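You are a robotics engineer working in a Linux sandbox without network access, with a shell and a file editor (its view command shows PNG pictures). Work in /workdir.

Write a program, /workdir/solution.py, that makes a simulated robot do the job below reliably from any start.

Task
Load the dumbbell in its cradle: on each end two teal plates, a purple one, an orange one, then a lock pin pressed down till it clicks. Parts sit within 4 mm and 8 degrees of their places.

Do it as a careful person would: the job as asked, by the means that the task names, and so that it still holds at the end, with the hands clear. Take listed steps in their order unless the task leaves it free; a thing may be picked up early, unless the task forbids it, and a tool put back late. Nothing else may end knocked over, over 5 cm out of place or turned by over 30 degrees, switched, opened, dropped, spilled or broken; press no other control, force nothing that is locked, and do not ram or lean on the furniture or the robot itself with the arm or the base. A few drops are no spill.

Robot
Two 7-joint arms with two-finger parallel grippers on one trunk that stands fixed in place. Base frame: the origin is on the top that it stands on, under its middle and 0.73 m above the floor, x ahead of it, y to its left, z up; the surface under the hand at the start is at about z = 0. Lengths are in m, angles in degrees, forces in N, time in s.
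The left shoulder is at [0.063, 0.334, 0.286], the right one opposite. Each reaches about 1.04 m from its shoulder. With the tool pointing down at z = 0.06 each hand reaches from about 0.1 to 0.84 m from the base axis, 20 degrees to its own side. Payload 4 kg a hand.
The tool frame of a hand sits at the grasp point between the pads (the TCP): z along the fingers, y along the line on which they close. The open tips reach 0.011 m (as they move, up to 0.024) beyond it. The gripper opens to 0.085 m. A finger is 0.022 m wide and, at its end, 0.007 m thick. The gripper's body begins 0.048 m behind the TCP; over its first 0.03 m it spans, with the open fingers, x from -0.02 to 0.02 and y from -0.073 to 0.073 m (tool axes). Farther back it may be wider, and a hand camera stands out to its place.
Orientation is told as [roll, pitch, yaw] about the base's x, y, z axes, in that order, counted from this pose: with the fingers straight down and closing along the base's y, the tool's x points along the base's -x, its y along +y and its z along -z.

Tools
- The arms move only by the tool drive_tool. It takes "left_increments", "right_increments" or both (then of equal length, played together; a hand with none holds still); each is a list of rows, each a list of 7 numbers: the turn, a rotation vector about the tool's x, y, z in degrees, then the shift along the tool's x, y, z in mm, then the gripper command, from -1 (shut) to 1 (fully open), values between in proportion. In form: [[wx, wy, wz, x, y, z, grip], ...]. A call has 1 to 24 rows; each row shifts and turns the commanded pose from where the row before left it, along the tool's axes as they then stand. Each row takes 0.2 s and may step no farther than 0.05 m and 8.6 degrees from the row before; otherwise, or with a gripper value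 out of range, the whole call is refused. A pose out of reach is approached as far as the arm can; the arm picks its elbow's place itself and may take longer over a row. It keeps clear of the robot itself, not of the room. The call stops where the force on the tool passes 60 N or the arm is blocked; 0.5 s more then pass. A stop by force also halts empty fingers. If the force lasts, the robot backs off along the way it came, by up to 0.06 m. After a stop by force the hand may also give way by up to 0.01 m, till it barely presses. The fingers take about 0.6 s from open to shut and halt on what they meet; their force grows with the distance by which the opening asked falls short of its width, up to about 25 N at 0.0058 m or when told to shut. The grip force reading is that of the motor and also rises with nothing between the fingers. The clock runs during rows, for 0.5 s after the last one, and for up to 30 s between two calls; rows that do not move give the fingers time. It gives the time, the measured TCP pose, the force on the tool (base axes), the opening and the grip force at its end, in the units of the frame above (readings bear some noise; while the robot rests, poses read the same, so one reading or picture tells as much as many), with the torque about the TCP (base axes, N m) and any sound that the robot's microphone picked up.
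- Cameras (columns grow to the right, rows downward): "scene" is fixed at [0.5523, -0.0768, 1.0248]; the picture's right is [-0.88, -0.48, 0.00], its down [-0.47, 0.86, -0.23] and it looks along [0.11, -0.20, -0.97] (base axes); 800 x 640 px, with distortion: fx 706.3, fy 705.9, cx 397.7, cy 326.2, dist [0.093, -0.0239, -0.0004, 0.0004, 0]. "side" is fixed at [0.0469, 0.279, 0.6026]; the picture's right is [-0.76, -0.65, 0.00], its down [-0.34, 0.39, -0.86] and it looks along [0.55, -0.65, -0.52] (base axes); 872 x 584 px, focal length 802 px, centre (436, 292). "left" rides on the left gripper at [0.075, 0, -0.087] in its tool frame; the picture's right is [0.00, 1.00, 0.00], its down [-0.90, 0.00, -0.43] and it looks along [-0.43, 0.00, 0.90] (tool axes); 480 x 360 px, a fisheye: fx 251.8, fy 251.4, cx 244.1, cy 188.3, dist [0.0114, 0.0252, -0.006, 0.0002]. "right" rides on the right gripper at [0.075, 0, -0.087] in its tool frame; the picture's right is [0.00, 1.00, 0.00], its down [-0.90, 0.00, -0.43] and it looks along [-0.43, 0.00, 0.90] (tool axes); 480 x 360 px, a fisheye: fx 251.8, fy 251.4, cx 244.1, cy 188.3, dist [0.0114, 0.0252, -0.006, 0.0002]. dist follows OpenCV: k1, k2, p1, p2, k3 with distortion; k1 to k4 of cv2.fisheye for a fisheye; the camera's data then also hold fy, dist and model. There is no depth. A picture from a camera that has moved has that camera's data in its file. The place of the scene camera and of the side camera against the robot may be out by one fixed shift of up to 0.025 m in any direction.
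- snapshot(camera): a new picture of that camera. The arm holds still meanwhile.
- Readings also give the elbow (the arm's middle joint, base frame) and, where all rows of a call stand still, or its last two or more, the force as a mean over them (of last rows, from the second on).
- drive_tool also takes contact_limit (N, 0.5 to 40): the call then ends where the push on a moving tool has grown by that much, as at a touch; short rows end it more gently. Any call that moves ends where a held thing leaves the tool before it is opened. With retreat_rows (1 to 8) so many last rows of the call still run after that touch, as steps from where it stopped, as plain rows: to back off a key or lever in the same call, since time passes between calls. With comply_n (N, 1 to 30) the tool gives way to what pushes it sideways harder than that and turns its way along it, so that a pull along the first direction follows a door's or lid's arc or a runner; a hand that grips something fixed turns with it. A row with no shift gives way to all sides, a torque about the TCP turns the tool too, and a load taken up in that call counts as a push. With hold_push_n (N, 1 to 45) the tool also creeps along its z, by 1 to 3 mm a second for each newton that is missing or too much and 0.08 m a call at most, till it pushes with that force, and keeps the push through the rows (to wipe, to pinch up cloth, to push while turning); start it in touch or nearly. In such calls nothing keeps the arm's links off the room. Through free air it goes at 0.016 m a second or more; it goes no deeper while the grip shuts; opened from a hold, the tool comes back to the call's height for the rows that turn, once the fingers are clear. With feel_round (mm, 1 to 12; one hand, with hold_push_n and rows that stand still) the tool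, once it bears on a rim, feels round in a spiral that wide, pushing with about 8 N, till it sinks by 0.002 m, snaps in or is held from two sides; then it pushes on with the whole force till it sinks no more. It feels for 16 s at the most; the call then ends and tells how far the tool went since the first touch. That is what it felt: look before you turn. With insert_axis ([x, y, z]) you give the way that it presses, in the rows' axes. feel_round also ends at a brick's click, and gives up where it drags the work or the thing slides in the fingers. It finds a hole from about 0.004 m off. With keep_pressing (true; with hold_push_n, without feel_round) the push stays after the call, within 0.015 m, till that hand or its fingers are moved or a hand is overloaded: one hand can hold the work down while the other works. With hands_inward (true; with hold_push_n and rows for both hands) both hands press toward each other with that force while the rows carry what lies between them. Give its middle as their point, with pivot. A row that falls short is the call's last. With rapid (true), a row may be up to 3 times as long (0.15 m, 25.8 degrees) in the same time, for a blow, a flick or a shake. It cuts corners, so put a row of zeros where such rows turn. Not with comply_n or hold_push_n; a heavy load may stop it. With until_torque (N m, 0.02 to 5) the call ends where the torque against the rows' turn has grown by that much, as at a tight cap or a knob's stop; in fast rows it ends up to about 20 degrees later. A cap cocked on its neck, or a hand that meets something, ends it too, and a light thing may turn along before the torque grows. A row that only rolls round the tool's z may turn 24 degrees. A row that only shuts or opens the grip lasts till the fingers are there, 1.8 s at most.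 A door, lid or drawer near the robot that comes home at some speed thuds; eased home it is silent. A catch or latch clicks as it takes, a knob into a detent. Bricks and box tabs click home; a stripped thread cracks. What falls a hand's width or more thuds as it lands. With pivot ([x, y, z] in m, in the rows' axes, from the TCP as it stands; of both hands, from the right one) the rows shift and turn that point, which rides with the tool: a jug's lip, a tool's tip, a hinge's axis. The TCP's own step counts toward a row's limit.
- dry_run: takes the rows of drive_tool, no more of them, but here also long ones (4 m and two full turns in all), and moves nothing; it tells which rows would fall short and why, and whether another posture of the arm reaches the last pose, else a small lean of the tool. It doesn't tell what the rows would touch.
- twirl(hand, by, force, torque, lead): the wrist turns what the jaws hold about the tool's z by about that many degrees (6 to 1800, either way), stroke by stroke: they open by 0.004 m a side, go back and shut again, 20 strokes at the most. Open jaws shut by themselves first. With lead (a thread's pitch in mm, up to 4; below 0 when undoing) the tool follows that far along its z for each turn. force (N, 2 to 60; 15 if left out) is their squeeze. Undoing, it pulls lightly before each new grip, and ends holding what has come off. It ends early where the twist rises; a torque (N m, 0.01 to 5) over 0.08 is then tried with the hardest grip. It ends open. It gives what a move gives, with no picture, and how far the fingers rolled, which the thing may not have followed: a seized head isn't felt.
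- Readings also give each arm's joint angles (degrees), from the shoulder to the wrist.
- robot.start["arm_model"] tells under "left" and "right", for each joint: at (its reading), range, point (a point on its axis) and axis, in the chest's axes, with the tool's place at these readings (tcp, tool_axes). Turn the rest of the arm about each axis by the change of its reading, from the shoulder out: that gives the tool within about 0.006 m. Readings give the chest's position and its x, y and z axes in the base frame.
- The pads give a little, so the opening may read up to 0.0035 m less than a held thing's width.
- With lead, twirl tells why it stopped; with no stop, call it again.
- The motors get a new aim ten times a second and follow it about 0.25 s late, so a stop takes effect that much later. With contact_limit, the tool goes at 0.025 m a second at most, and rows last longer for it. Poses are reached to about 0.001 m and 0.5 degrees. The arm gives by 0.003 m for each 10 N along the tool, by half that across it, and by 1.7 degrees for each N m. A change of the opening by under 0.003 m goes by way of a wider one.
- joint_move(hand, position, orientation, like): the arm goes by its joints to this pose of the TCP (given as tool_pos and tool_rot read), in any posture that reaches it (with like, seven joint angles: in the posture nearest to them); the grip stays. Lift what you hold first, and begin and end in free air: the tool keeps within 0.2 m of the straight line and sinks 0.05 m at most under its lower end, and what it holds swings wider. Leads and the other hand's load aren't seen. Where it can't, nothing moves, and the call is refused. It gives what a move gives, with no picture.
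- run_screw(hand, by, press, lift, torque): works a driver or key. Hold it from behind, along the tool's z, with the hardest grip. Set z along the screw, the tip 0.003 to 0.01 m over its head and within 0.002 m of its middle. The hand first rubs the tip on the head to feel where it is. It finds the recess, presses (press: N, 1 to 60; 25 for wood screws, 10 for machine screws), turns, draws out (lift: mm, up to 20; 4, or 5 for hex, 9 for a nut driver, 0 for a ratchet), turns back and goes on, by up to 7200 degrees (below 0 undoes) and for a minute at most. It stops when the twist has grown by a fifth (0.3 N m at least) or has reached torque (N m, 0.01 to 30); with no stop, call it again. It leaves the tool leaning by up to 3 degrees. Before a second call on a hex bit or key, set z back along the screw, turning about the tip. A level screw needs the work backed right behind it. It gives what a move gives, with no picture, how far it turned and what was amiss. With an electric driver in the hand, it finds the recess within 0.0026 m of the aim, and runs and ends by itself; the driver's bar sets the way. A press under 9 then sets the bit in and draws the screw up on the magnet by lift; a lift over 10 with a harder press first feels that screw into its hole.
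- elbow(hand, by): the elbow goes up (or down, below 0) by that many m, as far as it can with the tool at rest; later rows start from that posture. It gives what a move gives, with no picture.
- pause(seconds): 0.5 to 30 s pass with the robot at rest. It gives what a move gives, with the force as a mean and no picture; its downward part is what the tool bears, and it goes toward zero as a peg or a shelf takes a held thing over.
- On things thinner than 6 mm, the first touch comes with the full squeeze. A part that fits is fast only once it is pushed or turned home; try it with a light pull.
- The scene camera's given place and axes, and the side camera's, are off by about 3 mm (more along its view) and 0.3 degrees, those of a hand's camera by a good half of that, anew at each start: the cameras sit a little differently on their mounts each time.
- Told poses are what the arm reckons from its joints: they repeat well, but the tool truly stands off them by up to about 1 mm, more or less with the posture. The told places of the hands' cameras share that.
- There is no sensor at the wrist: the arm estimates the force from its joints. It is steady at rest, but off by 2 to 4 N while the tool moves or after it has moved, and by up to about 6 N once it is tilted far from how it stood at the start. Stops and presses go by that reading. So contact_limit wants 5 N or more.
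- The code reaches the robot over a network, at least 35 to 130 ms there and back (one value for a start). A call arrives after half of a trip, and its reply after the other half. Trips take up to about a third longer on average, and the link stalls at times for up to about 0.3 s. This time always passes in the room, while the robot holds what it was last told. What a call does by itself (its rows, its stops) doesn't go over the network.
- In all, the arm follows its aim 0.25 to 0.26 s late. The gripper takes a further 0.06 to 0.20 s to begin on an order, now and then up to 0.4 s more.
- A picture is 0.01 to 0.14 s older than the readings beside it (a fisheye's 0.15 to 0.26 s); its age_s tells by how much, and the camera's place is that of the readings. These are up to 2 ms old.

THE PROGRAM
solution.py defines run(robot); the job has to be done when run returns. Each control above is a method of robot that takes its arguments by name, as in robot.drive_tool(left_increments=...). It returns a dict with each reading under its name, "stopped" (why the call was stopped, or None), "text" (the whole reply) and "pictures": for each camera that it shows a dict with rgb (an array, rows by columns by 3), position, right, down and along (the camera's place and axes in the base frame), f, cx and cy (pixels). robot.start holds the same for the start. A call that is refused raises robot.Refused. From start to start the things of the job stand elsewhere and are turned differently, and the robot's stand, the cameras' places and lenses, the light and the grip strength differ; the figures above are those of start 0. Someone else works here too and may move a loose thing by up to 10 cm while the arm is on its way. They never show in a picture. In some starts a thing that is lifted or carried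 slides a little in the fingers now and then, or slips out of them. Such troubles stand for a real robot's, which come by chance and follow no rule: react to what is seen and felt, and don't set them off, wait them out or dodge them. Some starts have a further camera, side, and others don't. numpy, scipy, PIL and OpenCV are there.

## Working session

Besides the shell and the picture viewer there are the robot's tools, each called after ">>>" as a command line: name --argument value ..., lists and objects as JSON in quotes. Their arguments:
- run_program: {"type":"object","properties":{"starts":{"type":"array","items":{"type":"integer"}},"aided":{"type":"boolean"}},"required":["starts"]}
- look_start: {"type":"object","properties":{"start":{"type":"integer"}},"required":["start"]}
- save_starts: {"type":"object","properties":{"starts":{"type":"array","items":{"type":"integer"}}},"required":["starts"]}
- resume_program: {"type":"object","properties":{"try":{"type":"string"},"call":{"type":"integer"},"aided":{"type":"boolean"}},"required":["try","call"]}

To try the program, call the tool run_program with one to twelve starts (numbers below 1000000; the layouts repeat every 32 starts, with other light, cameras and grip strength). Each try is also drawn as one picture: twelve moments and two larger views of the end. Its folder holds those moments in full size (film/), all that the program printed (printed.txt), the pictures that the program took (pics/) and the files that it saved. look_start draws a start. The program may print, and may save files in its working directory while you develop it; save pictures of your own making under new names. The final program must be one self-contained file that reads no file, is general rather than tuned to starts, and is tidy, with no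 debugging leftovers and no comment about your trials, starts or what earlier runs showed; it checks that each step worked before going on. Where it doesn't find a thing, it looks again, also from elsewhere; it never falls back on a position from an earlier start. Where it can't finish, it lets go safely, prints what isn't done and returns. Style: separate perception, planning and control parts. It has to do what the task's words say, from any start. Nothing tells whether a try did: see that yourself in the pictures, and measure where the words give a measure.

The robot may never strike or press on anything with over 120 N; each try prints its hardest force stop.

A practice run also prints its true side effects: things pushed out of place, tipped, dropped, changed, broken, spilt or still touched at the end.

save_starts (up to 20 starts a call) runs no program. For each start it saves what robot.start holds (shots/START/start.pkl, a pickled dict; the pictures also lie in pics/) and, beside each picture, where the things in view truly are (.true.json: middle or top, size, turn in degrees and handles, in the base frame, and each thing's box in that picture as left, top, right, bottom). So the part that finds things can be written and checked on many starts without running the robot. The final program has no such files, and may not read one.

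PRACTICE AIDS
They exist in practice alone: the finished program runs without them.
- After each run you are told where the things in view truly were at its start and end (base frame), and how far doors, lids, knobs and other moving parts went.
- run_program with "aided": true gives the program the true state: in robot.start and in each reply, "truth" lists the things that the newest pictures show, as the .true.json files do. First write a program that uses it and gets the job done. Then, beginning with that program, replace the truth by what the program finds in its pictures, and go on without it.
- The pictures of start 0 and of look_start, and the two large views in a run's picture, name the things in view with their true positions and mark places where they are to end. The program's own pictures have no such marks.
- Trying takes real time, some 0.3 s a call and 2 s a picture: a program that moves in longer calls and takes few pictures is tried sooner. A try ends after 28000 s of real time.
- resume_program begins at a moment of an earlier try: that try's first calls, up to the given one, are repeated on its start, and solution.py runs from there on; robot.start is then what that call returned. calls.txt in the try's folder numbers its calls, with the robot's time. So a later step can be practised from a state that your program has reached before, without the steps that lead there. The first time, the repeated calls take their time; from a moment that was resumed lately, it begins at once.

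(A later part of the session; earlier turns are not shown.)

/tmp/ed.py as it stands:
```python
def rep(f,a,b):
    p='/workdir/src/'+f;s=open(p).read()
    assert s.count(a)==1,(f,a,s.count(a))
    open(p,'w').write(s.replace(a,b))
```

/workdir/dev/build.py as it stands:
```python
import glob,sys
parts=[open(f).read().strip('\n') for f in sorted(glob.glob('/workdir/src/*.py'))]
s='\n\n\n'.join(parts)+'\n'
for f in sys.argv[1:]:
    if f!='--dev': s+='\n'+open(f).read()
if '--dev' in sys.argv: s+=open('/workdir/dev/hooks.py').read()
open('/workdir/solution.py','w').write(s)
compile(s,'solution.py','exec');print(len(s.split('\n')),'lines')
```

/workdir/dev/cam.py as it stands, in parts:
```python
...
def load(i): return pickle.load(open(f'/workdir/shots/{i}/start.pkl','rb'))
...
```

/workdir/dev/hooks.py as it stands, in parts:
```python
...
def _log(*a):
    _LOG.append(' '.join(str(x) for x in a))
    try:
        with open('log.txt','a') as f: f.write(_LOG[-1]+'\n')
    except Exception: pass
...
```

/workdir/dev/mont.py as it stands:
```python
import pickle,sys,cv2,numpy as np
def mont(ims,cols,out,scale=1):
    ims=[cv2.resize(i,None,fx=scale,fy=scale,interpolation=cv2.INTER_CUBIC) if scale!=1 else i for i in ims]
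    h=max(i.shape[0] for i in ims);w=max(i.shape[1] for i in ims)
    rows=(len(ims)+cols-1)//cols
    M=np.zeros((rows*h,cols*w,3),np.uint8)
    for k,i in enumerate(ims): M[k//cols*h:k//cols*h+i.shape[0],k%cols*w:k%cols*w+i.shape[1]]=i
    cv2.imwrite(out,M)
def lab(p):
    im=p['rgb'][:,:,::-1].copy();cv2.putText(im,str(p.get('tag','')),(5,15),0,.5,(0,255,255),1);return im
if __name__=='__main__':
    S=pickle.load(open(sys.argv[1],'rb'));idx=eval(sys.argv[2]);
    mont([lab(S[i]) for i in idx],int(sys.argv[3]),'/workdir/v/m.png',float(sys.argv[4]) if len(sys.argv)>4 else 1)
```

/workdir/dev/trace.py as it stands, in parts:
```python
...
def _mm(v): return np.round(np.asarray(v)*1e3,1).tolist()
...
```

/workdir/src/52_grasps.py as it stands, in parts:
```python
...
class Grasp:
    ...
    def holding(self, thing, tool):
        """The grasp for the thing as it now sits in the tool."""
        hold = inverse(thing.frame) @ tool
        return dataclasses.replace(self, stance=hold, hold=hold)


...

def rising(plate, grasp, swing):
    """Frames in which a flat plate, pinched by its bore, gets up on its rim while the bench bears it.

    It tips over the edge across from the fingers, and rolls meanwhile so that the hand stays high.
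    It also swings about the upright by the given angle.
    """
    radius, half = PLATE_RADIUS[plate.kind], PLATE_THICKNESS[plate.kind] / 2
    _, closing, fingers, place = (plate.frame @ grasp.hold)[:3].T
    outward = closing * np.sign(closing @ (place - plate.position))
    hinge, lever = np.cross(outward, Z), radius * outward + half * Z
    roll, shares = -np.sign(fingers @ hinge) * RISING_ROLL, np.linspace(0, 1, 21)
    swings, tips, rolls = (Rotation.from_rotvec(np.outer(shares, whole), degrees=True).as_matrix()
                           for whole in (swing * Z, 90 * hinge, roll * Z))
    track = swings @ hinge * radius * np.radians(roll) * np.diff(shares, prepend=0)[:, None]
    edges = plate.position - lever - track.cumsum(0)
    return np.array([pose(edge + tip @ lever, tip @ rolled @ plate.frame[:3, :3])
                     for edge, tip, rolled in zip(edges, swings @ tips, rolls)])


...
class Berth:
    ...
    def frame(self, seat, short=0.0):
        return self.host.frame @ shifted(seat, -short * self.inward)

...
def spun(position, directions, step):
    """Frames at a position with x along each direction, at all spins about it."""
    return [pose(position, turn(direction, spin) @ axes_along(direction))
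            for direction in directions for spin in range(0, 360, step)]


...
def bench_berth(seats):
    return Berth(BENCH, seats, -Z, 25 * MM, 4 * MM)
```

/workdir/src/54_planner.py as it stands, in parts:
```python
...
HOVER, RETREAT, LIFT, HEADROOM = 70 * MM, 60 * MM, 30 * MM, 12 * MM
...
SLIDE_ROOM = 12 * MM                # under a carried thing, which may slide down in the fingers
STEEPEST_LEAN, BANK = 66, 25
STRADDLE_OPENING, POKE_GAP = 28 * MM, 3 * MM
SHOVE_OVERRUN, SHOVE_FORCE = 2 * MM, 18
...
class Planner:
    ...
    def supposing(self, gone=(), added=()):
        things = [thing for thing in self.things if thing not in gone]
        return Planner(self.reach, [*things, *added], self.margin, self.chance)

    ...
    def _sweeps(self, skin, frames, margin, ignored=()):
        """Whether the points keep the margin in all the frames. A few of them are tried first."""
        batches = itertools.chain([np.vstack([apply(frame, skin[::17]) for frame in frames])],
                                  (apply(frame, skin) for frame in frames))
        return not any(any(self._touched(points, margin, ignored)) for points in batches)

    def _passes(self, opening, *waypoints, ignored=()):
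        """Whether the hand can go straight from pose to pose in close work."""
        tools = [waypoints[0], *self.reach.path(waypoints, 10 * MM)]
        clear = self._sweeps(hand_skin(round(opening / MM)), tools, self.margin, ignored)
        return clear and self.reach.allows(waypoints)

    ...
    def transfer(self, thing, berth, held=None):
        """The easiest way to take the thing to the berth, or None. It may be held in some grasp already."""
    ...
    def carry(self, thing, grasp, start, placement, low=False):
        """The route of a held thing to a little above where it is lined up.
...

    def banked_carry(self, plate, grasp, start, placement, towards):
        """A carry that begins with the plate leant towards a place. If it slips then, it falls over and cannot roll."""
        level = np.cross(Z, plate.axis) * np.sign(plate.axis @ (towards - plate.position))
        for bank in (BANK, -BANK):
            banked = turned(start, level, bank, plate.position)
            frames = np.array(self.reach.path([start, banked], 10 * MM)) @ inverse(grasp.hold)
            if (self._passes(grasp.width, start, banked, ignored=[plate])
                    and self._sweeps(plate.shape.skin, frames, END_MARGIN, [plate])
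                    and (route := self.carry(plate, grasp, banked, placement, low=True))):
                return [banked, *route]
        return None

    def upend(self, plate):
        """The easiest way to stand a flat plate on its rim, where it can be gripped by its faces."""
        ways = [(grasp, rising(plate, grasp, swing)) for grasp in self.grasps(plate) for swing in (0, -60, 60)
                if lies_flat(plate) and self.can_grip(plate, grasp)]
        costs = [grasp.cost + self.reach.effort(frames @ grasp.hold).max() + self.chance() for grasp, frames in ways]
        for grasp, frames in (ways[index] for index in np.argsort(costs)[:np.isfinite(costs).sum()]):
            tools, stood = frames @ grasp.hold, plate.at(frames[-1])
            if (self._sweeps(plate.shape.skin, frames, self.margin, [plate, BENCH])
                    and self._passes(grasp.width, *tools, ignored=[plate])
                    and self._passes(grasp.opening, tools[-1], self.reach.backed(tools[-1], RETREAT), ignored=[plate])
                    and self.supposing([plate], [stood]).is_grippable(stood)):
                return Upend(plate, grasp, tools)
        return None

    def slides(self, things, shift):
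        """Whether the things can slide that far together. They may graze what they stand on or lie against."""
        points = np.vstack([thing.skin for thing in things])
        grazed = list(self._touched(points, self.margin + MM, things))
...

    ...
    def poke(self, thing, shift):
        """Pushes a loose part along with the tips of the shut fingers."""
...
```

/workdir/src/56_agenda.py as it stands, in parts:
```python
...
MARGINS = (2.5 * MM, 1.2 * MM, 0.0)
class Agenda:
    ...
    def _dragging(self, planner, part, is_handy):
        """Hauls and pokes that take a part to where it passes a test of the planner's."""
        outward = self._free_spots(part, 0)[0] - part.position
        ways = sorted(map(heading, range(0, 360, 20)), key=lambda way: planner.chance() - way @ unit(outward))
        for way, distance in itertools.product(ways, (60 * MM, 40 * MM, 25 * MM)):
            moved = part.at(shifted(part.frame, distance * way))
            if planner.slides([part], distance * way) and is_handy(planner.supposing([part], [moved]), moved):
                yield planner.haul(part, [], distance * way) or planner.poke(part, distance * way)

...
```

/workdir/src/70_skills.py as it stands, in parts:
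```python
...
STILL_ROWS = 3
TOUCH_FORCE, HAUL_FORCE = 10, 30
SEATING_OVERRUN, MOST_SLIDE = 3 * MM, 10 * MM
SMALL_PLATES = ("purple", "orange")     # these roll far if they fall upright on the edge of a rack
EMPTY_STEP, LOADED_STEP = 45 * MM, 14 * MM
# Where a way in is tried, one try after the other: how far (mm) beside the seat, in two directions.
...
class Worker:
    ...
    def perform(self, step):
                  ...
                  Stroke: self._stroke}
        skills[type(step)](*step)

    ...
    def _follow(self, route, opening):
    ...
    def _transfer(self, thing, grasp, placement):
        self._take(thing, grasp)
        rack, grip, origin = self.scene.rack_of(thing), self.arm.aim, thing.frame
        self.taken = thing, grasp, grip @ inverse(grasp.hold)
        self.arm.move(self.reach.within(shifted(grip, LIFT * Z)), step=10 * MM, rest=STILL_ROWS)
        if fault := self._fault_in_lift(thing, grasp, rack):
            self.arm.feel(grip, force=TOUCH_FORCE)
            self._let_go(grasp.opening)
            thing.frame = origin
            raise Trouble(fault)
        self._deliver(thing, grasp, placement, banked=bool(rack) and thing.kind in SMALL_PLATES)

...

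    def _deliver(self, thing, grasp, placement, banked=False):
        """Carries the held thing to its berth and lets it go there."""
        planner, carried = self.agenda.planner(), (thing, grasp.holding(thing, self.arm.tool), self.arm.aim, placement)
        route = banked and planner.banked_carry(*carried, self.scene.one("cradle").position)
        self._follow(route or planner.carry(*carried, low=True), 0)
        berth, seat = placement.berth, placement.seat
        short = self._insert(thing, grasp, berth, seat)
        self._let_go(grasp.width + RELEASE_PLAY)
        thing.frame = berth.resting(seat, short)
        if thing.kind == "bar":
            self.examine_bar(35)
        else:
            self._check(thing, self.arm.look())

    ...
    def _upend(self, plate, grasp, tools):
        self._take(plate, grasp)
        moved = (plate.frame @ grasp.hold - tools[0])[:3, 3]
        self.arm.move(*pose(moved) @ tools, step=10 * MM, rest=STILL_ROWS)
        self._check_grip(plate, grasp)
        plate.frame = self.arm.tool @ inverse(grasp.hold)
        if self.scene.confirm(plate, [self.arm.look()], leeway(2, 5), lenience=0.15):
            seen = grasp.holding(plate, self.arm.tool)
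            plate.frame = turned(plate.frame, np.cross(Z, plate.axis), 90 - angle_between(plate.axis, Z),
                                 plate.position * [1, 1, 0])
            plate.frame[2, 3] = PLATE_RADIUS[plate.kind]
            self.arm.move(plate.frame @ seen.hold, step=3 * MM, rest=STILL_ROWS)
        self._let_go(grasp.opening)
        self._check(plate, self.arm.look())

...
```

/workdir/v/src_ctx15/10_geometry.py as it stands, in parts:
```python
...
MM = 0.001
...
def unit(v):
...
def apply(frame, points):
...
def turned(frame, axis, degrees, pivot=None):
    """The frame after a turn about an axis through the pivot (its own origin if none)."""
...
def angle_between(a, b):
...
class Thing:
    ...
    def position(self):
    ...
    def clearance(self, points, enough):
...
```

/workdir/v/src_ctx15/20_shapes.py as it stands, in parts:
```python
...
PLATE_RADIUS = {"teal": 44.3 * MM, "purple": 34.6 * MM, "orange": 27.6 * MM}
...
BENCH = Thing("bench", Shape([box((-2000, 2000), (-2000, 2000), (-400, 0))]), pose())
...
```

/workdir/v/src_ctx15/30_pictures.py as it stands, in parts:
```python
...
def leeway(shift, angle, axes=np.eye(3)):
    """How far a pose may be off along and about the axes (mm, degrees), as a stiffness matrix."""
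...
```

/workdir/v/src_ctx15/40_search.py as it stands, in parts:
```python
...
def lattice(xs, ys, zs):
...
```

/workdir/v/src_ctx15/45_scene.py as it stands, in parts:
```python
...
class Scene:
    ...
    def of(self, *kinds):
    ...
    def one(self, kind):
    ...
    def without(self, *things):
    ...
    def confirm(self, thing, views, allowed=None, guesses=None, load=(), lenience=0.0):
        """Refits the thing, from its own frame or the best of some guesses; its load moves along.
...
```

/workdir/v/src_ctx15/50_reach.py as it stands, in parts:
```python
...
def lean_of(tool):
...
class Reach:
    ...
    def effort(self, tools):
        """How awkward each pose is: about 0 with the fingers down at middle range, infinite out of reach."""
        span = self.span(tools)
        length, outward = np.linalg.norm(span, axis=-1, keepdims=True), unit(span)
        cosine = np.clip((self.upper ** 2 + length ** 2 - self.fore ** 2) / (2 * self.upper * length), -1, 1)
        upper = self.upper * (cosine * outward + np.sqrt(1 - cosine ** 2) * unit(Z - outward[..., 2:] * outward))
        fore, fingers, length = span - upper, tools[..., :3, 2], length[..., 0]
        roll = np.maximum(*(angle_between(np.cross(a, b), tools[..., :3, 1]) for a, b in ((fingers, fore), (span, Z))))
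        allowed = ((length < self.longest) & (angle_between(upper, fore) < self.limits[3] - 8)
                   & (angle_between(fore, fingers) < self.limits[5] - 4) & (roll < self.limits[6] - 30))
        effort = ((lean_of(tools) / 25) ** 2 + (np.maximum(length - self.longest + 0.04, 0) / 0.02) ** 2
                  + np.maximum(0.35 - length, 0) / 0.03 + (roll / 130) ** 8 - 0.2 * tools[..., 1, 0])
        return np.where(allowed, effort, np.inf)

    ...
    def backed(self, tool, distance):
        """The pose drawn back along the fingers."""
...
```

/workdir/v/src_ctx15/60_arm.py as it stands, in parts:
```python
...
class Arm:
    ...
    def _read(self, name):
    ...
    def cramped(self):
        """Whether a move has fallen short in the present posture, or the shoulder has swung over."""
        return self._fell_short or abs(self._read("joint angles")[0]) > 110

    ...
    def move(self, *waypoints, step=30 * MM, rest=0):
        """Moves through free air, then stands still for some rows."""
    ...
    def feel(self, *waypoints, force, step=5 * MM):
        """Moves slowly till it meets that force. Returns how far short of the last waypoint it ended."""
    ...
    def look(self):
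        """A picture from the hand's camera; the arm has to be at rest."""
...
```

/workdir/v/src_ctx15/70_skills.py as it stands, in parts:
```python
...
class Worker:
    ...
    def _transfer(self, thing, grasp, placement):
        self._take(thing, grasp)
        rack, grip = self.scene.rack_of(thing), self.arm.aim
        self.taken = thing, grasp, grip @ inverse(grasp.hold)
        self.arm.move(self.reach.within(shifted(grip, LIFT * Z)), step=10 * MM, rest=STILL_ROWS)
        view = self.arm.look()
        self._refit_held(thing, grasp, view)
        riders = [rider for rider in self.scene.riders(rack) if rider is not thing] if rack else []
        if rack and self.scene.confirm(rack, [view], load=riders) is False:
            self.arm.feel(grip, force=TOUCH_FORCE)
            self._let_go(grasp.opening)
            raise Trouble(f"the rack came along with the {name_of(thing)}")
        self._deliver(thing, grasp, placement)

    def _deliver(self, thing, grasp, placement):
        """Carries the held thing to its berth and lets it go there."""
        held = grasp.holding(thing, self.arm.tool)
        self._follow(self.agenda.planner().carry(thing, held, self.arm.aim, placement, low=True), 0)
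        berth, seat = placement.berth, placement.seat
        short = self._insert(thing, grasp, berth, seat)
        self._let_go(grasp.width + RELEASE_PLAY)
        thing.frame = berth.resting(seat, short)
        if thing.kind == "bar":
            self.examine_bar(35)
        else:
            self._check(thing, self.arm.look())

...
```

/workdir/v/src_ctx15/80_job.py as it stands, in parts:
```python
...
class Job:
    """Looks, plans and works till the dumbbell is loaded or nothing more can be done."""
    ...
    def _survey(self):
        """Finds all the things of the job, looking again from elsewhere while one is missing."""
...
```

```bash
cd /workdir && cp -r src v/src_ctx16_start && python3 - <<'E'
exec(open('/workdir/dev/ed.py').read())
# banked carry out
s=open('src/54_planner.py').read()
a=s.index('    def banked_carry');b=s.index('    def upend(')
s=s[:a]+s[b:];open('src/54_planner.py','w').write(s)
rep('54_planner.py','STEEPEST_LEAN, BANK = 66, 25\n','''STEEPEST_LEAN, MOST_RIGHTING = 66, 10
PATCH = ((-0.32, -0.15), (0.29, 0.22))      # from the cradle; farther out, the bench may end
''')
rep('70_skills.py','''SMALL_PLATES = ("purple", "orange")     # these roll far if they fall upright on the edge of a rack\n''','')
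rep('70_skills.py','self._deliver(thing, grasp, placement, banked=bool(rack) and thing.kind in SMALL_PLATES)','self._deliver(thing, grasp, placement)')
rep('70_skills.py','''    def _deliver(self, thing, grasp, placement, banked=False):
        """Carries the held thing to its berth and lets it go there."""
        planner, carried = self.agenda.planner(), (thing, grasp.holding(thing, self.arm.tool), self.arm.aim, placement)
        route = banked and planner.banked_carry(*carried, self.scene.one("cradle").position)
        self._follow(route or planner.carry(*carried, low=True), 0)
''','''    def _deliver(self, thing, grasp, placement):
        """Carries the held thing to its berth and lets it go there."""
        held = grasp.holding(thing, self.arm.tool)
        self._follow(self.agenda.planner().carry(thing, held, self.arm.aim, placement, low=True), 0)
''')
# patch bound, clearance for the righting
rep('54_planner.py','''    def upend(self, plate):''','''    def stays_near(self, part, moved):
        """Whether a move ends on the patch round the cradle, or no farther off it than it began."""
        cradle = next(thing for thing in self.things if thing.kind == "cradle")
        places = (np.array([part.position, moved.position]) - cradle.position)[:, :2]
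        before, after = np.linalg.norm(places - np.clip(places, *PATCH), axis=1)
        return after <= before

    def upend(self, plate):''')
rep('54_planner.py','''            if (self._sweeps(plate.shape.skin, frames, self.margin, [plate, BENCH])
                    and self._passes(grasp.width, *tools, ignored=[plate])
                    and self._passes(grasp.opening, tools[-1], self.reach.backed(tools[-1], RETREAT), ignored=[plate])
                    and self.supposing''','''            ends = [tipped(tools[-1], stood, tip) for tip in (0, -MOST_RIGHTING, MOST_RIGHTING)]
            if (self.stays_near(plate, stood) and self._sweeps(plate.shape.skin, frames, self.margin, [plate, BENCH])
                    and self._passes(grasp.width, *tools, ignored=[plate])
                    and all(self._passes(grasp.opening, end, self.reach.backed(end, RETREAT), ignored=[plate])
                            for end in ends)
                    and self.supposing''')
rep('56_agenda.py','''            if planner.slides([part], distance * way) and is_handy(planner.supposing([part], [moved]), moved):''',
'''            if (planner.stays_near(part, moved) and planner.slides([part], distance * way)
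                    and is_handy(planner.supposing([part], [moved]), moved)):''')
rep('52_grasps.py','''def rising(plate, grasp, swing):''','''def tipped(frame, plate, degrees):
    """The frame, turned along with a plate that tips over where it stands on the bench."""
    return turned(frame, np.cross(Z, plate.axis), degrees, plate.position * [1, 1, 0])


def rising(plate, grasp, swing):''')
rep('70_skills.py','''        if self.scene.confirm(plate, [self.arm.look()], leeway(2, 5), lenience=0.15):
            seen = grasp.holding(plate, self.arm.tool)
            plate.frame = turned(plate.frame, np.cross(Z, plate.axis), 90 - angle_between(plate.axis, Z),
                                 plate.position * [1, 1, 0])
            plate.frame[2, 3] = PLATE_RADIUS[plate.kind]
            self.arm.move(plate.frame @ seen.hold, step=3 * MM, rest=STILL_ROWS)
''','''        if self.scene.confirm(plate, [self.arm.look()], leeway([2, 2, 0.3], 5), lenience=0.15):
            righting = np.clip(90 - angle_between(plate.axis, Z), -MOST_RIGHTING, MOST_RIGHTING)
            self.arm.feel(tipped(self.arm.aim, plate, righting), force=TOUCH_FORCE, step=3 * MM)
            plate.frame = tipped(plate.frame, plate, righting)
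''')
# wrist branch
rep('60_arm.py','''        """Whether a move has fallen short in the present posture, or the shoulder has swung over."""
        return self._fell_short or abs(self._read("joint angles")[0]) > 110''','''        """Whether a move has fallen short in the present posture, or the shoulder or the wrist has swung over."""
        angles = self._read("joint angles")
        return self._fell_short or abs(angles[0]) > 110 or angles[5] < 0''')
rep('50_reach.py','''        allowed = ((length < self.longest) & (angle_between(upper, fore) < self.limits[3] - 8)
                   & (angle_between(fore, fingers) < self.limits[5] - 4) & (roll < self.limits[6] - 30))
        effort = ((lean_of(tools) / 25) ** 2 + (np.maximum(length - self.longest + 0.04, 0) / 0.02) ** 2
                  + np.maximum(0.35 - length, 0) / 0.03 + (roll / 130) ** 8 - 0.2 * tools[..., 1, 0])''',
'''        bend = angle_between(fore, fingers)
        allowed = ((length < self.longest) & (angle_between(upper, fore) < self.limits[3] - 8)
                   & (bend < self.limits[5] - 4) & (roll < self.limits[6] - 30))
        effort = ((lean_of(tools) / 25) ** 2 + (np.maximum(length - self.longest + 0.04, 0) / 0.02) ** 2
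                  + np.maximum(0.35 - length, 0) / 0.03 + np.maximum(20 - bend, 0) / 5
                  + (roll / 130) ** 8 - 0.2 * tools[..., 1, 0])''')
E
grep -n "def turned" -A8 src/10_geometry.py; grep -n "def unit" -A6 src/10_geometry.py; awk 'length>120' src/*.py; diff <(cat v/src_ctx15/*.py) <(cat src/*.py) | head -220
```

```text
38:def turned(frame, axis, degrees, pivot=None):
39-    """The frame after a turn about an axis through the pivot (its own origin if none)."""
40-    pivot = frame[:3, 3] if pivot is None else np.asarray(pivot)
41-    rotation = turn(axis, degrees)
42-    return pose(pivot + rotation @ (frame[:3, 3] - pivot), rotation @ frame[:3, :3])
43-
44-
45-def twist_pose(twist):
46-    """A pose from a shift (m) and a rotation vector (rad)."""
9:def unit(v):
10-    v = np.asarray(v, float)
11-    return v / (np.linalg.norm(v, axis=-1, keepdims=True) + 1e-12)
12-
13-
14-def turn(axis, degrees):
15-    return Rotation.from_rotvec(unit(axis) * np.radians(degrees)).as_matrix()
1355a1356
>         bend = angle_between(fore, fingers)
1357c1358
<                    & (angle_between(fore, fingers) < self.limits[5] - 4) & (roll < self.limits[6] - 30))
---
>                    & (bend < self.limits[5] - 4) & (roll < self.limits[6] - 30))
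1359c1360,1361
<                   + np.maximum(0.35 - length, 0) / 0.03 + (roll / 130) ** 8 - 0.2 * tools[..., 1, 0])
---
>                   + np.maximum(0.35 - length, 0) / 0.03 + np.maximum(20 - bend, 0) / 5
>                   + (roll / 130) ** 8 - 0.2 * tools[..., 1, 0])
1405a1408
> RISING_ROLL = 55
1485a1489,1517
> def is_unwieldy(thing):
>     """Whether it is a plate that can be pinched only by its bore, and is so heavy that it would twist out."""
>     return thing.kind == "teal" and abs(thing.axis[2]) > 0.85
> 
> 
> def tipped(frame, plate, degrees):
>     """The frame, turned along with a plate that tips over where it stands on the bench."""
>     return turned(frame, np.cross(Z, plate.axis), degrees, plate.position * [1, 1, 0])
> 
> 
> def rising(plate, grasp, swing):
>     """Frames in which a flat plate, pinched by its bore, gets up on its rim while the bench bears it.
> 
>     It tips over the edge across from the fingers, and rolls meanwhile so that the hand stays high.
>     It also swings about the upright by the given angle.
>     """
>     radius, half = PLATE_RADIUS[plate.kind], PLATE_THICKNESS[plate.kind] / 2
>     _, closing, fingers, place = (plate.frame @ grasp.hold)[:3].T
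>     outward = closing * np.sign(closing @ (place - plate.position))
>     hinge, lever = np.cross(outward, Z), radius * outward + half * Z
>     roll, shares = -np.sign(fingers @ hinge) * RISING_ROLL, np.linspace(0, 1, 21)
>     swings, tips, rolls = (Rotation.from_rotvec(np.outer(shares, whole), degrees=True).as_matrix()
>                            for whole in (swing * Z, 90 * hinge, roll * Z))
>     track = swings @ hinge * radius * np.radians(roll) * np.diff(shares, prepend=0)[:, None]
>     edges = plate.position - lever - track.cumsum(0)
>     return np.array([pose(edge + tip @ lever, tip @ rolled @ plate.frame[:3, :3])
>                      for edge, tip, rolled in zip(edges, swings @ tips, rolls)])
> 
> 
1633a1666
> Upend = namedtuple("Upend", "thing grasp tools")
1642c1675,1676
< STEEPEST_LEAN = 66
---
> STEEPEST_LEAN, MOST_RIGHTING = 66, 10
> PATCH = ((-0.32, -0.15), (0.29, 0.22))      # from the cradle; farther out, the bench may end
1797a1832,1854
>     def stays_near(self, part, moved):
>         """Whether a move ends on the patch round the cradle, or no farther off it than it began."""
>         cradle = next(thing for thing in self.things if thing.kind == "cradle")
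>         places = (np.array([part.position, moved.position]) - cradle.position)[:, :2]
>         before, after = np.linalg.norm(places - np.clip(places, *PATCH), axis=1)
>         return after <= before
> 
>     def upend(self, plate):
>         """The easiest way to stand a flat plate on its rim, where it can be gripped by its faces."""
>         ways = [(grasp, rising(plate, grasp, swing)) for grasp in self.grasps(plate) for swing in (0, -60, 60)
>                 if lies_flat(plate) and self.can_grip(plate, grasp)]
>         costs = [grasp.cost + self.reach.effort(frames @ grasp.hold).max() + self.chance() for grasp, frames in ways]
>         for grasp, frames in (ways[index] for index in np.argsort(costs)[:np.isfinite(costs).sum()]):
>             tools, stood = frames @ grasp.hold, plate.at(frames[-1])
>             ends = [tipped(tools[-1], stood, tip) for tip in (0, -MOST_RIGHTING, MOST_RIGHTING)]
>             if (self.stays_near(plate, stood) and self._sweeps(plate.shape.skin, frames, self.margin, [plate, BENCH])
>                     and self._passes(grasp.width, *tools, ignored=[plate])
>                     and all(self._passes(grasp.opening, end, self.reach.backed(end, RETREAT), ignored=[plate])
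>                             for end in ends)
>                     and self.supposing([plate], [stood]).is_grippable(stood)):
>                 return Upend(plate, grasp, tools)
>         return None
> 
2035c2092,2094
<             if not self.scene.rack_of(plate) and planner.is_grippable(plate):
---
>             if is_unwieldy(plate):
>                 yield planner.upend(plate)
>             elif not self.scene.rack_of(plate) and planner.is_grippable(plate):
2078a2138,2140
>         if is_unwieldy(part):
>             yield from self._dragging(planner, part, Planner.upend)
>             yield from self._dragging(planner, part, Planner.is_grippable)
2084a2147,2150
>         yield from self._dragging(planner, part, Planner.is_grippable)
> 
>     def _dragging(self, planner, part, is_handy):
>         """Hauls and pokes that take a part to where it passes a test of the planner's."""
2089c2155,2156
<             if planner.slides([part], distance * way) and planner.supposing([part], [moved]).is_grippable(moved):
---
>             if (planner.stays_near(part, moved) and planner.slides([part], distance * way)
>                     and is_handy(planner.supposing([part], [moved]), moved)):
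2163,2164c2230,2232
<         """Whether a move has fallen short in the present posture, or the shoulder has swung over."""
<         return self._fell_short or abs(self._read("joint angles")[0]) > 110
---
>         """Whether a move has fallen short in the present posture, or the shoulder or the wrist has swung over."""
>         angles = self._read("joint angles")
>         return self._fell_short or abs(angles[0]) > 110 or angles[5] < 0
2247c2315
< SEATING_OVERRUN = 3 * MM
---
> SEATING_OVERRUN, MOST_SLIDE = 3 * MM, 10 * MM
2261c2329,2331
<         {Transfer: self._transfer, Haul: self._haul, Poke: self._poke, Stroke: self._stroke}[type(step)](*step)
---
>         skills = {Transfer: self._transfer, Upend: self._upend, Haul: self._haul, Poke: self._poke,
>                   Stroke: self._stroke}
>         skills[type(step)](*step)
2348c2418
<         rack, grip = self.scene.rack_of(thing), self.arm.aim
---
>         rack, grip, origin = self.scene.rack_of(thing), self.arm.aim, thing.frame
2350a2421,2429
>         if fault := self._fault_in_lift(thing, grasp, rack):
>             self.arm.feel(grip, force=TOUCH_FORCE)
>             self._let_go(grasp.opening)
>             thing.frame = origin
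>             raise Trouble(fault)
>         self._deliver(thing, grasp, placement)
> 
>     def _fault_in_lift(self, thing, grasp, rack):
>         """Why the lifted thing has to be set down again, if it has to."""
2352a2432,2434
>         slide = separation(thing.frame, self.arm.tool @ inverse(grasp.hold))[0]
>         if thing.kind in PLATE_RADIUS and slide > MOST_SLIDE:
>             return f"the {name_of(thing)} slid in the fingers"
2355,2358c2437,2438
<             self.arm.feel(grip, force=TOUCH_FORCE)
<             self._let_go(grasp.opening)
<             raise Trouble(f"the rack came along with the {name_of(thing)}")
<         self._deliver(thing, grasp, placement)
---
>             return f"the rack came along with the {name_of(thing)}"
>         return None
2396a2477,2489
> 
>     def _upend(self, plate, grasp, tools):
>         self._take(plate, grasp)
>         moved = (plate.frame @ grasp.hold - tools[0])[:3, 3]
>         self.arm.move(*pose(moved) @ tools, step=10 * MM, rest=STILL_ROWS)
>         self._check_grip(plate, grasp)
>         plate.frame = self.arm.tool @ inverse(grasp.hold)
>         if self.scene.confirm(plate, [self.arm.look()], leeway([2, 2, 0.3], 5), lenience=0.15):
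>             righting = np.clip(90 - angle_between(plate.axis, Z), -MOST_RIGHTING, MOST_RIGHTING)
>             self.arm.feel(tipped(self.arm.aim, plate, righting), force=TOUCH_FORCE, step=3 * MM)
>             plate.frame = tipped(plate.frame, plate, righting)
>         self._let_go(grasp.opening)
>         self._check(plate, self.arm.look())
```

```bash
cd /workdir && export OMP_NUM_THREADS=1 OPENBLAS_NUM_THREADS=1 && head -20 dev/lib.py && (time python3 dev/t_plan.py 2>&1 | cut -c1-110 | tail -40) && time python3 dev/t_rec.py 3 33 59 64 96 105 113 121 141 150 163 167 171 178 197 206 236 240 265 273 274 295
```

```text
import sys,glob,pickle,json,os
sys.path.insert(0,'/workdir/dev')
for f in sorted(glob.glob('/workdir/src/*.py')):
    exec(compile(open(f).read(),f,'exec'))
from mont import mont
from cam import load,truth
def tool_of(st,h='right'):
    return pose(st[h+'_tool_pos'],Rotation.from_euler('xyz',st[h+'_tool_rot'],degrees=True).as_matrix()@np.diag([-1.,1,-1]))
def shots(run): return pickle.load(open(glob.glob(f'/workdir/runs/{run}*/shots.pkl')[0],'rb'))
def img(v,s=1):
    im=np.clip(v.rgb[:,:,::-1]*190,0,255).astype(np.uint8)
    return cv2.resize(im,None,fx=s,fy=s,interpolation=cv2.INTER_CUBIC) if s!=1 else im.copy()
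def dots(im,px,s,col,r=1):
    for p in px:
        if np.all(np.abs(p)<1e4): cv2.circle(im,tuple(np.round(((p+.5)*s-.5)*16).astype(int).tolist()),int(r*16),col,-1,cv2.LINE_AA,4)
def wire(im,v,t,s,col=(0,255,0),hide=True):
    for so in t.shape.solids:
        if len(so.normals)<14: P=so._along_edges(slice(None),1.5*MM)[0]
        else: P=so.outline(apply(inverse(t.frame),v.eye),1.5*MM)[0]
        P=apply(t.frame,P)
1 1 t3 ok bar>cradle t1 . t0 . t3 . t1 . p3 . p0 . o4 . o0 . pin>bar pin>bar . .
2 1 t3 ok bar>cradle t0 . t0 . t2 . t1 . p1 . p0 . o3 . o1 . pin>bar pin>bar . .
0 1 t8 ok pin>bench pin>bench(y162 l0 s567|y180 l0 s684 sh0 c3.0) bar>cradle t0 . t0 . t2 . HAUL[-20.   1.] t2
3 1 t8 ok bar>cradle(y184 l0 s500|y180 l11 s500 sh0 c2.5) bar>cradle(y180 l50 s506|y180 l40 s561 sh0 c0.0) t1 
3 -1 t8 ok bar>cradle(y184 l0 s500|y180 l11 s521 sh0 c2.5) bar>cradle(y180 l40 s561|y180 l50 s506 sh0 c0.0) t1
4 1 t3 ok bar>cradle(y265 l15 s559|y180 l15 s533 sh0 c2.5) t0 . t0 . t2 . t2 . p2 . p0 . o3 . o2 . pin>bar pin
5 1 t3 ok pin>rack bar>cradle t1 . t0 . t3 . t1 . p2 . p0 . o4 . o1 . pin>bar pin>bar . .
6 1 t3 ok bar>cradle t1 . t0 . t3 . t1 . p1 . p0 . o4 . o0 . pin>bar pin>rack(y87 l40 s673|y270 l50 s454 sh12 
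7 1 t5 ok bar>cradle t0 . t0 . t4 . HAUL[-30.   0.] t1 . p2 . p0 . o5 . o1 . pin>bar pin>bar . . HAUL[30. -0.]
8 1 t7 ok pin>rack bar>cradle t0 . t0 . t0 . HAUL[-46.  20.] [4s] t2 . p0 . p0 . o0 . o2 . pin>bar pin>bar(y25
9 1 t5 ok bar>cradle t0 . t0 . t3 . t1 . p2 . p0 . o3 . o0 . pin>bar(y255 l7 s681|y180 l7 s377 sh0 c0.0) pin>b
11 1 t7 ok pin>rack bar>cradle t0 . t0 . t2 . HAUL[-40.   3.] [3s] t2 . p1 . p0 . o2 . o1 . pin>bar pin>bar . 
10 1 t9 ok pin>bench(y202 l15 s465|y180 l15 s362 sh0 c0.0) bar>cradle t0 . t0 . t1 . HAUL[-40.   0.] [3s] t1 .
13 1 t6 ok bar>cradle t0 . t0 . t2 . HAUL[-40.   1.] [3s] t2 . p1 . p0 . o3 . o1 . pin>bar pin>bar . . HAUL[40
12 1 t8 ok bar>cradle t1 . t0 . t2 . HAUL[-50.   1.] [4s] t1 . p2 . p0 . o3 . o1 . pin>bar pin>rack(y84 l30 s5
14 1 t3 ok bar>cradle(y210 l15 s326|y360 l58 s519 sh0 c0.5) bar>cradle(y180 l40 s561|y180 l50 s507 sh0 c0.0) t
14 -1 t3 ok bar>cradle(y210 l25 s443|y180 l48 s498 sh0 c2.5) bar>cradle(y180 l40 s561|y180 l50 s507 sh0 c0.0) 
15 1 t7 ok bar>cradle(y186 l5 s503|y180 l16 s482 sh0 c4.0) bar>cradle(y180 l50 s507|y180 l40 s561 sh0 c0.0) t0
15 -1 t7 ok bar>cradle(y186 l5 s503|y180 l6 s498 sh0 c4.0) bar>cradle(y180 l40 s561|y180 l50 s507 sh0 c0.0) t0
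16 1 t7 ok bar>cradle(y182 l15 s567|y180 l30 s543 sh0 c0.5) t0 . t0 . t2 . HAUL[-30.   0.] t1 . p2 . p0 . o4 .
16 -1 t7 ok bar>cradle(y182 l10 s565|y180 l55 s515 sh0 c0.5) t0 . t0 . t2 . HAUL[-30.   0.] t1 . p2 . p0 . o4 
18 1 t5 ok bar>bench(y277 l0 s473|y135 l0 s325 sh0 c6.0) bar>cradle(y135 l15 s344|y180 l15 s489 sh0 c0.5) t0 .
17 1 t7 ok pin>rack(y255 l7 s351|y236 l7 s429 sh14 c0.0) pin>bench bar>cradle(y265 l0 s496|y179 l0 s496 sh0 c2
19 1 t3 ok pin>rack pin>rack(y258 l30 s579|y279 l60 s667 sh10 c4.8) bar>cradle t0 . t0 . t1 . t2 . p0 . p0 . o
20 1 t3 ok pin>rack(y137 l33 s331|y274 l60 s478 sh10 c4.8) bar>cradle t1 . t0 . t3 . t1 . p2 . p0 . o4 . o0 . 
22 1 t3 ok bar>cradle t0 . t0 . t2 . t2 . p1 . p0 . o3 . o1 . pin>bar(y240 l7 s357|y180 l7 s436 sh0 c0.0) pin>
21 1 t4 ok pin>rack bar>cradle t0 . t0 . t2 . HAUL[-20.   1.] t1 . p1 . p0 . o3 . o1 . pin>bar pin>bar . . HAU
23 1 t5 ok bar>cradle t0 . t0 . t2 . t2 . p2 . p0 . o4 . o2 . pin>bar pin>bench(y72 l0 s367|y180 l15 s379 sh0 
24 1 t6 ok pin>rack bar>cradle t1 . t0 . t3 . HAUL[-40.  -3.] [3s] t1 . p2 . p0 . o3 . o1 . pin>bar pin>bar . 
26 1 t3 ok bar>cradle t1 . t1 . t2 . t0 . p1 . p0 . o2 . o0 . pin>bar pin>bar . .
27 1 t3 ok pin>rack bar>cradle t1 . t0 . t3 . t0 . p1 . p0 . o4 . o0 . pin>bar pin>bar . .
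25 1 t14 ok pin>bench(y120 l15 s447|y135 l15 s350 sh0 c0.0) bar>cradle t0 . t0 . t2 . pin>rack(y270 l0 s589|y2
28 1 t9 ok bar>cradle(y179 l0 s545|y180 l0 s537 sh0 c2.0) t0 . t0 . t3 . HAUL[-70.   2.] [5s] t1 . p0 . p0 . o
29 1 t3 ok pin>rack bar>cradle t1 . t0 . t2 . t2 . p2 . p0 . o3 . o1 . pin>bar(y225 l7 s352|y180 l7 s435 sh0 c
30 1 t6 ok pin>bench(y182 l0 s562|y180 l0 s686 sh0 c2.0) bar>cradle t0 . t0 . t2 . HAUL[-30.   3.] t2 . p1 . p
31 1 t8 ok bar>cradle t0 . t0 . t1 . HAUL[-40.  -1.] [3s] t1 . p0 . p0 . o2 . o0 . pin>bar pin>rack(y306 l40 s
3 teal flat [-182, 50, 6] 0 OK (teal)bar12 haul upend bar12 [19s]
33 teal lean76 [-95, 70, 19] -9 FAIL haul (teal)bar12 (teal)bar12 (teal)bar12 haul haul upend [45s]
59 teal flat [191, 10, 6] 0 OK haul upend bar12 [16s]
64 teal flat [236, -1, 6] 0 OK (teal)bar12 (teal)bar12 upend bar12 [9s]
96 teal flat [-192, 98, 6] 0 OK (teal)bar12 upend bar12 [5s]
105 teal lean84 [102, 136, 13] 136 OK (teal)bar12 (rack)haul (teal)bar12 haul haul upend bar12 [29s]
113 teal flat [-165, 36, 6] 0 OK (teal)bar12 (teal)bar12 (rack)haul (teal)bar12 haul upend bar12 [13s]
121 teal flat [-164, 35, 6] 0 OK (rack)haul (teal)bar12 haul upend bar12 [18s]
141 teal flat [-197, 38, 6] 0 OK (teal)bar12 upend bar12 [4s]
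150 teal flat [153, 73, 6] 0 OK haul upend bar12 [16s]
163 teal flat [-145, 54, 6] 0 OK (teal)bar12 (teal)bar12 (teal)bar12 haul upend bar12 [12s]
167 teal flat [171, 17, 6] 0 FAIL poke28@80/l0 poke28@-60/l30 poke28@-140/l15 poke63@-100/l0 poke63@60/l0 poke28@140/l15 poke43@100/l0 [91s]
171 teal flat [-169, 66, 6] 0 OK (teal)bar12 haul upend bar12 [14s]
178 teal flat [-159, -48, 6] 0 OK (teal)bar12 (teal)bar12 (rack)haul (teal)bar12 poke63@140/l0 upend bar12 [11s]
197 teal flat [178, -95, 6] 0 OK haul haul haul upend bar12 [57s]
206 teal flat [-196, 109, 6] 0 OK (rack)haul (teal)bar12 haul upend bar12 [14s]
236 teal lean74 [-147, 120, 20] 8 OK (teal)bar12 (teal)bar12 (teal)bar12 haul upend bar12 [7s]
240 teal flat [-166, 102, 6] 0 OK upend bar12 [1s]
265 teal lean82 [123, 71, 15] -142 OK (teal)bar12 (teal)bar12 haul haul upend bar12 [20s]
273 teal flat [-132, 118, 6] 0 OK (rack)haul (teal)bar12 haul poke63@-120/l0 upend bar12 [30s]
274 teal flat [-157, 50, 6] 0 OK (teal)bar12 haul poke63@-120/l15 upend bar12 [24s]
295 teal flat [-141, 69, 6] 0 OK (rack)haul (teal)bar12 poke63@-140/l0 haul upend bar12 [21s]
{'flat': 18, 'lean': 4} fail {'flat': 1, 'lean': 1} time 473
[('haul upend bar', 9), ('upend bar', 4), ('haul haul upend bar', 2), ('haul poke upend bar', 2), ('haul haul haul upend', 1), ('poke poke poke poke poke poke poke', 1), ('poke upend bar', 1), ('haul haul haul upend bar', 1), ('poke haul upend bar', 1)]
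real	1m44.030s
user	3m15.704s
sys	0m1.312s

real	4m0.718s
user	7m35.005s
sys	0m3.739s
```

```bash
cd /workdir && cat dev/trace.py && cat > dev/x_flat2.py <<'E'
# ---- experiment: a teal plate is knocked flat first, then the real job runs ----
def _is_start(robot,starts):
    import pickle
    return any(np.allclose(pickle.load(open('/workdir/shots/%d/start.pkl'%s,'rb'))['right_joint angles'],robot.start['right_joint angles'],atol=.3) for s in starts)
XSTARTS=(1,26,12,13,16,6)
_work_real=Job._work
_X={'done':False}
def _work_x(self):
    if _X['done'] or not _is_start(self.robot,XSTARTS): return _work_real(self)
    _X['done']=True
    self._survey();w,ag,sc,arm=self.worker,self.agenda,self.scene,self.arm;c=sc.one('cradle')
    plate=min(sc.of('teal'),key=lambda p:(p.position[0]>c.position[0],-p.position[0]))
    spots=apply(c.frame,lattice(range(-250,-189,10),range(0,101,10),[44.3]))
    def room(s): return min(o.clearance(s[None],.1) for o in sc.without(plate))+min(s[0]-.33,0)
    spot=max(spots,key=room);_log('SPOT',_mm(spot),room(spot))
    def first(f): return next(filter(None,(f(ag.planner(m)) for m in MARGINS)),None)
    w.perform(first(lambda p:p.transfer(plate,bench_berth(spun(spot,[X,-X,Y,-Y],15)))))
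    way=unit(plate.axis*[1,1,0]);way*=np.sign(way@(c.position+[0,.08,0]-plate.position))
    way*=1 if ag.planner().slides([plate],.07*way) else -1
    w.perform(first(lambda p:p.poke(plate,.03*way)))
    _log('>> KNOCKED FLAT')
    return _work_real(self)
Job._work=_work_x
E
python3 dev/build.py --dev dev/x_flat2.py
```

```text
def _wrap(cls,name,before=None,after=None):
    f=getattr(cls,name)
    def g(self,*a,**k):
        c=before(self,*a,**k) if before else None
        r=f(self,*a,**k)
        if after: after(self,r,c,*a,**k)
        return r
    setattr(cls,name,g)
def _mm(v): return np.round(np.asarray(v)*1e3,1).tolist()
_KINDS={'large weight plate':'teal','medium weight plate':'purple','small weight plate':'orange','dumbbell bar':'bar','lock pin':'pin','bar rest':'rest','plate rack':'rack'}
def _err(t):
    T=_SHOTS[-1].get('truth') if _SHOTS else None
    c=[x for x in T or [] if _KINDS.get(x['name'])==t.kind]
    if not c: return ''
    m=t.position+{'pin':.013*t.axis,'rest':.0185*Z,'rack':.019*Z}.get(t.kind,0)
    x=min(c,key=lambda x:np.linalg.norm(m-x['centre']))
    return 'err %s tilt %s'%(_mm(m-x['centre']),x['tilt'])
def _ydesc(r,t): return 'y%.0f l%.0f'%(r._lean_and_yaw(t)[1],lean_of(t))
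def _b_perform(self,step):
    t=step[0];d=''
    if isinstance(step,Transfer):
        p=step.placement;d='-> %s %s|%s short %.0f cost %.1f'%(p.berth.host.kind,_ydesc(self.reach,t.frame@step.grasp.stance),_ydesc(self.reach,p.berth.frame(p.seat)@step.grasp.hold),p.short*1e3,step.grasp.cost)
    _log('STEP',type(step).__name__,t.kind,_mm(t.position),d,'cpu %.0f'%_tm.process_time())
    _NOTES.append(('step',len(_SHOTS),[(x.kind,x.frame.copy()) for x in self.scene.things],self.arm.camera.correction.copy(),list(self.agenda.rack_homes)))
_wrap(Worker,'perform',_b_perform)
def _b_confirm(self,t,views,*a,**k):
    _NOTES.append(('confirm',len(_SHOTS),[(x.kind,x.frame.copy()) for x in self.things],views[0].camera.correction.copy(),self.things.index(t)));return t.frame.copy()
def _a_confirm(self,r,c,t,views,*a,**k):
    sh,L=agreement(t,views,self.without(t))
    _log('    confirm',t.kind,r,'a%.2f/%.0f'%(sh,L),'moved',_mm(t.position-c[:3,3]),'%.1fdeg'%separation(c,t.frame)[1],_err(t))
_wrap(Scene,'confirm',_b_confirm,_a_confirm)
def _a_update(self,r,c,views,*a):
    _log('SURVEY missing',self.missing(),' | '.join('%s %s %s'%(t.kind,np.round(t.position*1e3).astype(int).tolist(),('ax%s'%t.axis.round(2).tolist()) if t.kind in('pin','bar') else '') for t in self.things),'cpu %.0f'%_tm.process_time())
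    _NOTES.append(('survey',len(_SHOTS),[(x.kind,x.frame.copy()) for x in self.things],views[0].camera.correction.copy(),len(views)))
_wrap(Scene,'update',None,_a_update)
_wrap(Scene,'examine_bar',None,lambda self,r,c,*a:_log('    examine_bar',r,'roll %.0f'%Dumbbell(self).roll,'offset',_mm(Dumbbell(self).offset),_err(self.one('bar'))))
_wrap(Arm,'feel',None,lambda self,r,c,*a,**k:_log('    feel short %.1f'%(r*1e3)))
_drive0=Arm._drive
def _drive_capped(self,*a,**k):
    if self.reply['time_s']>1900: raise RuntimeError('dev time cap')
    return _drive0(self,*a,**k)
Arm._drive=_drive_capped
2762 lines
```

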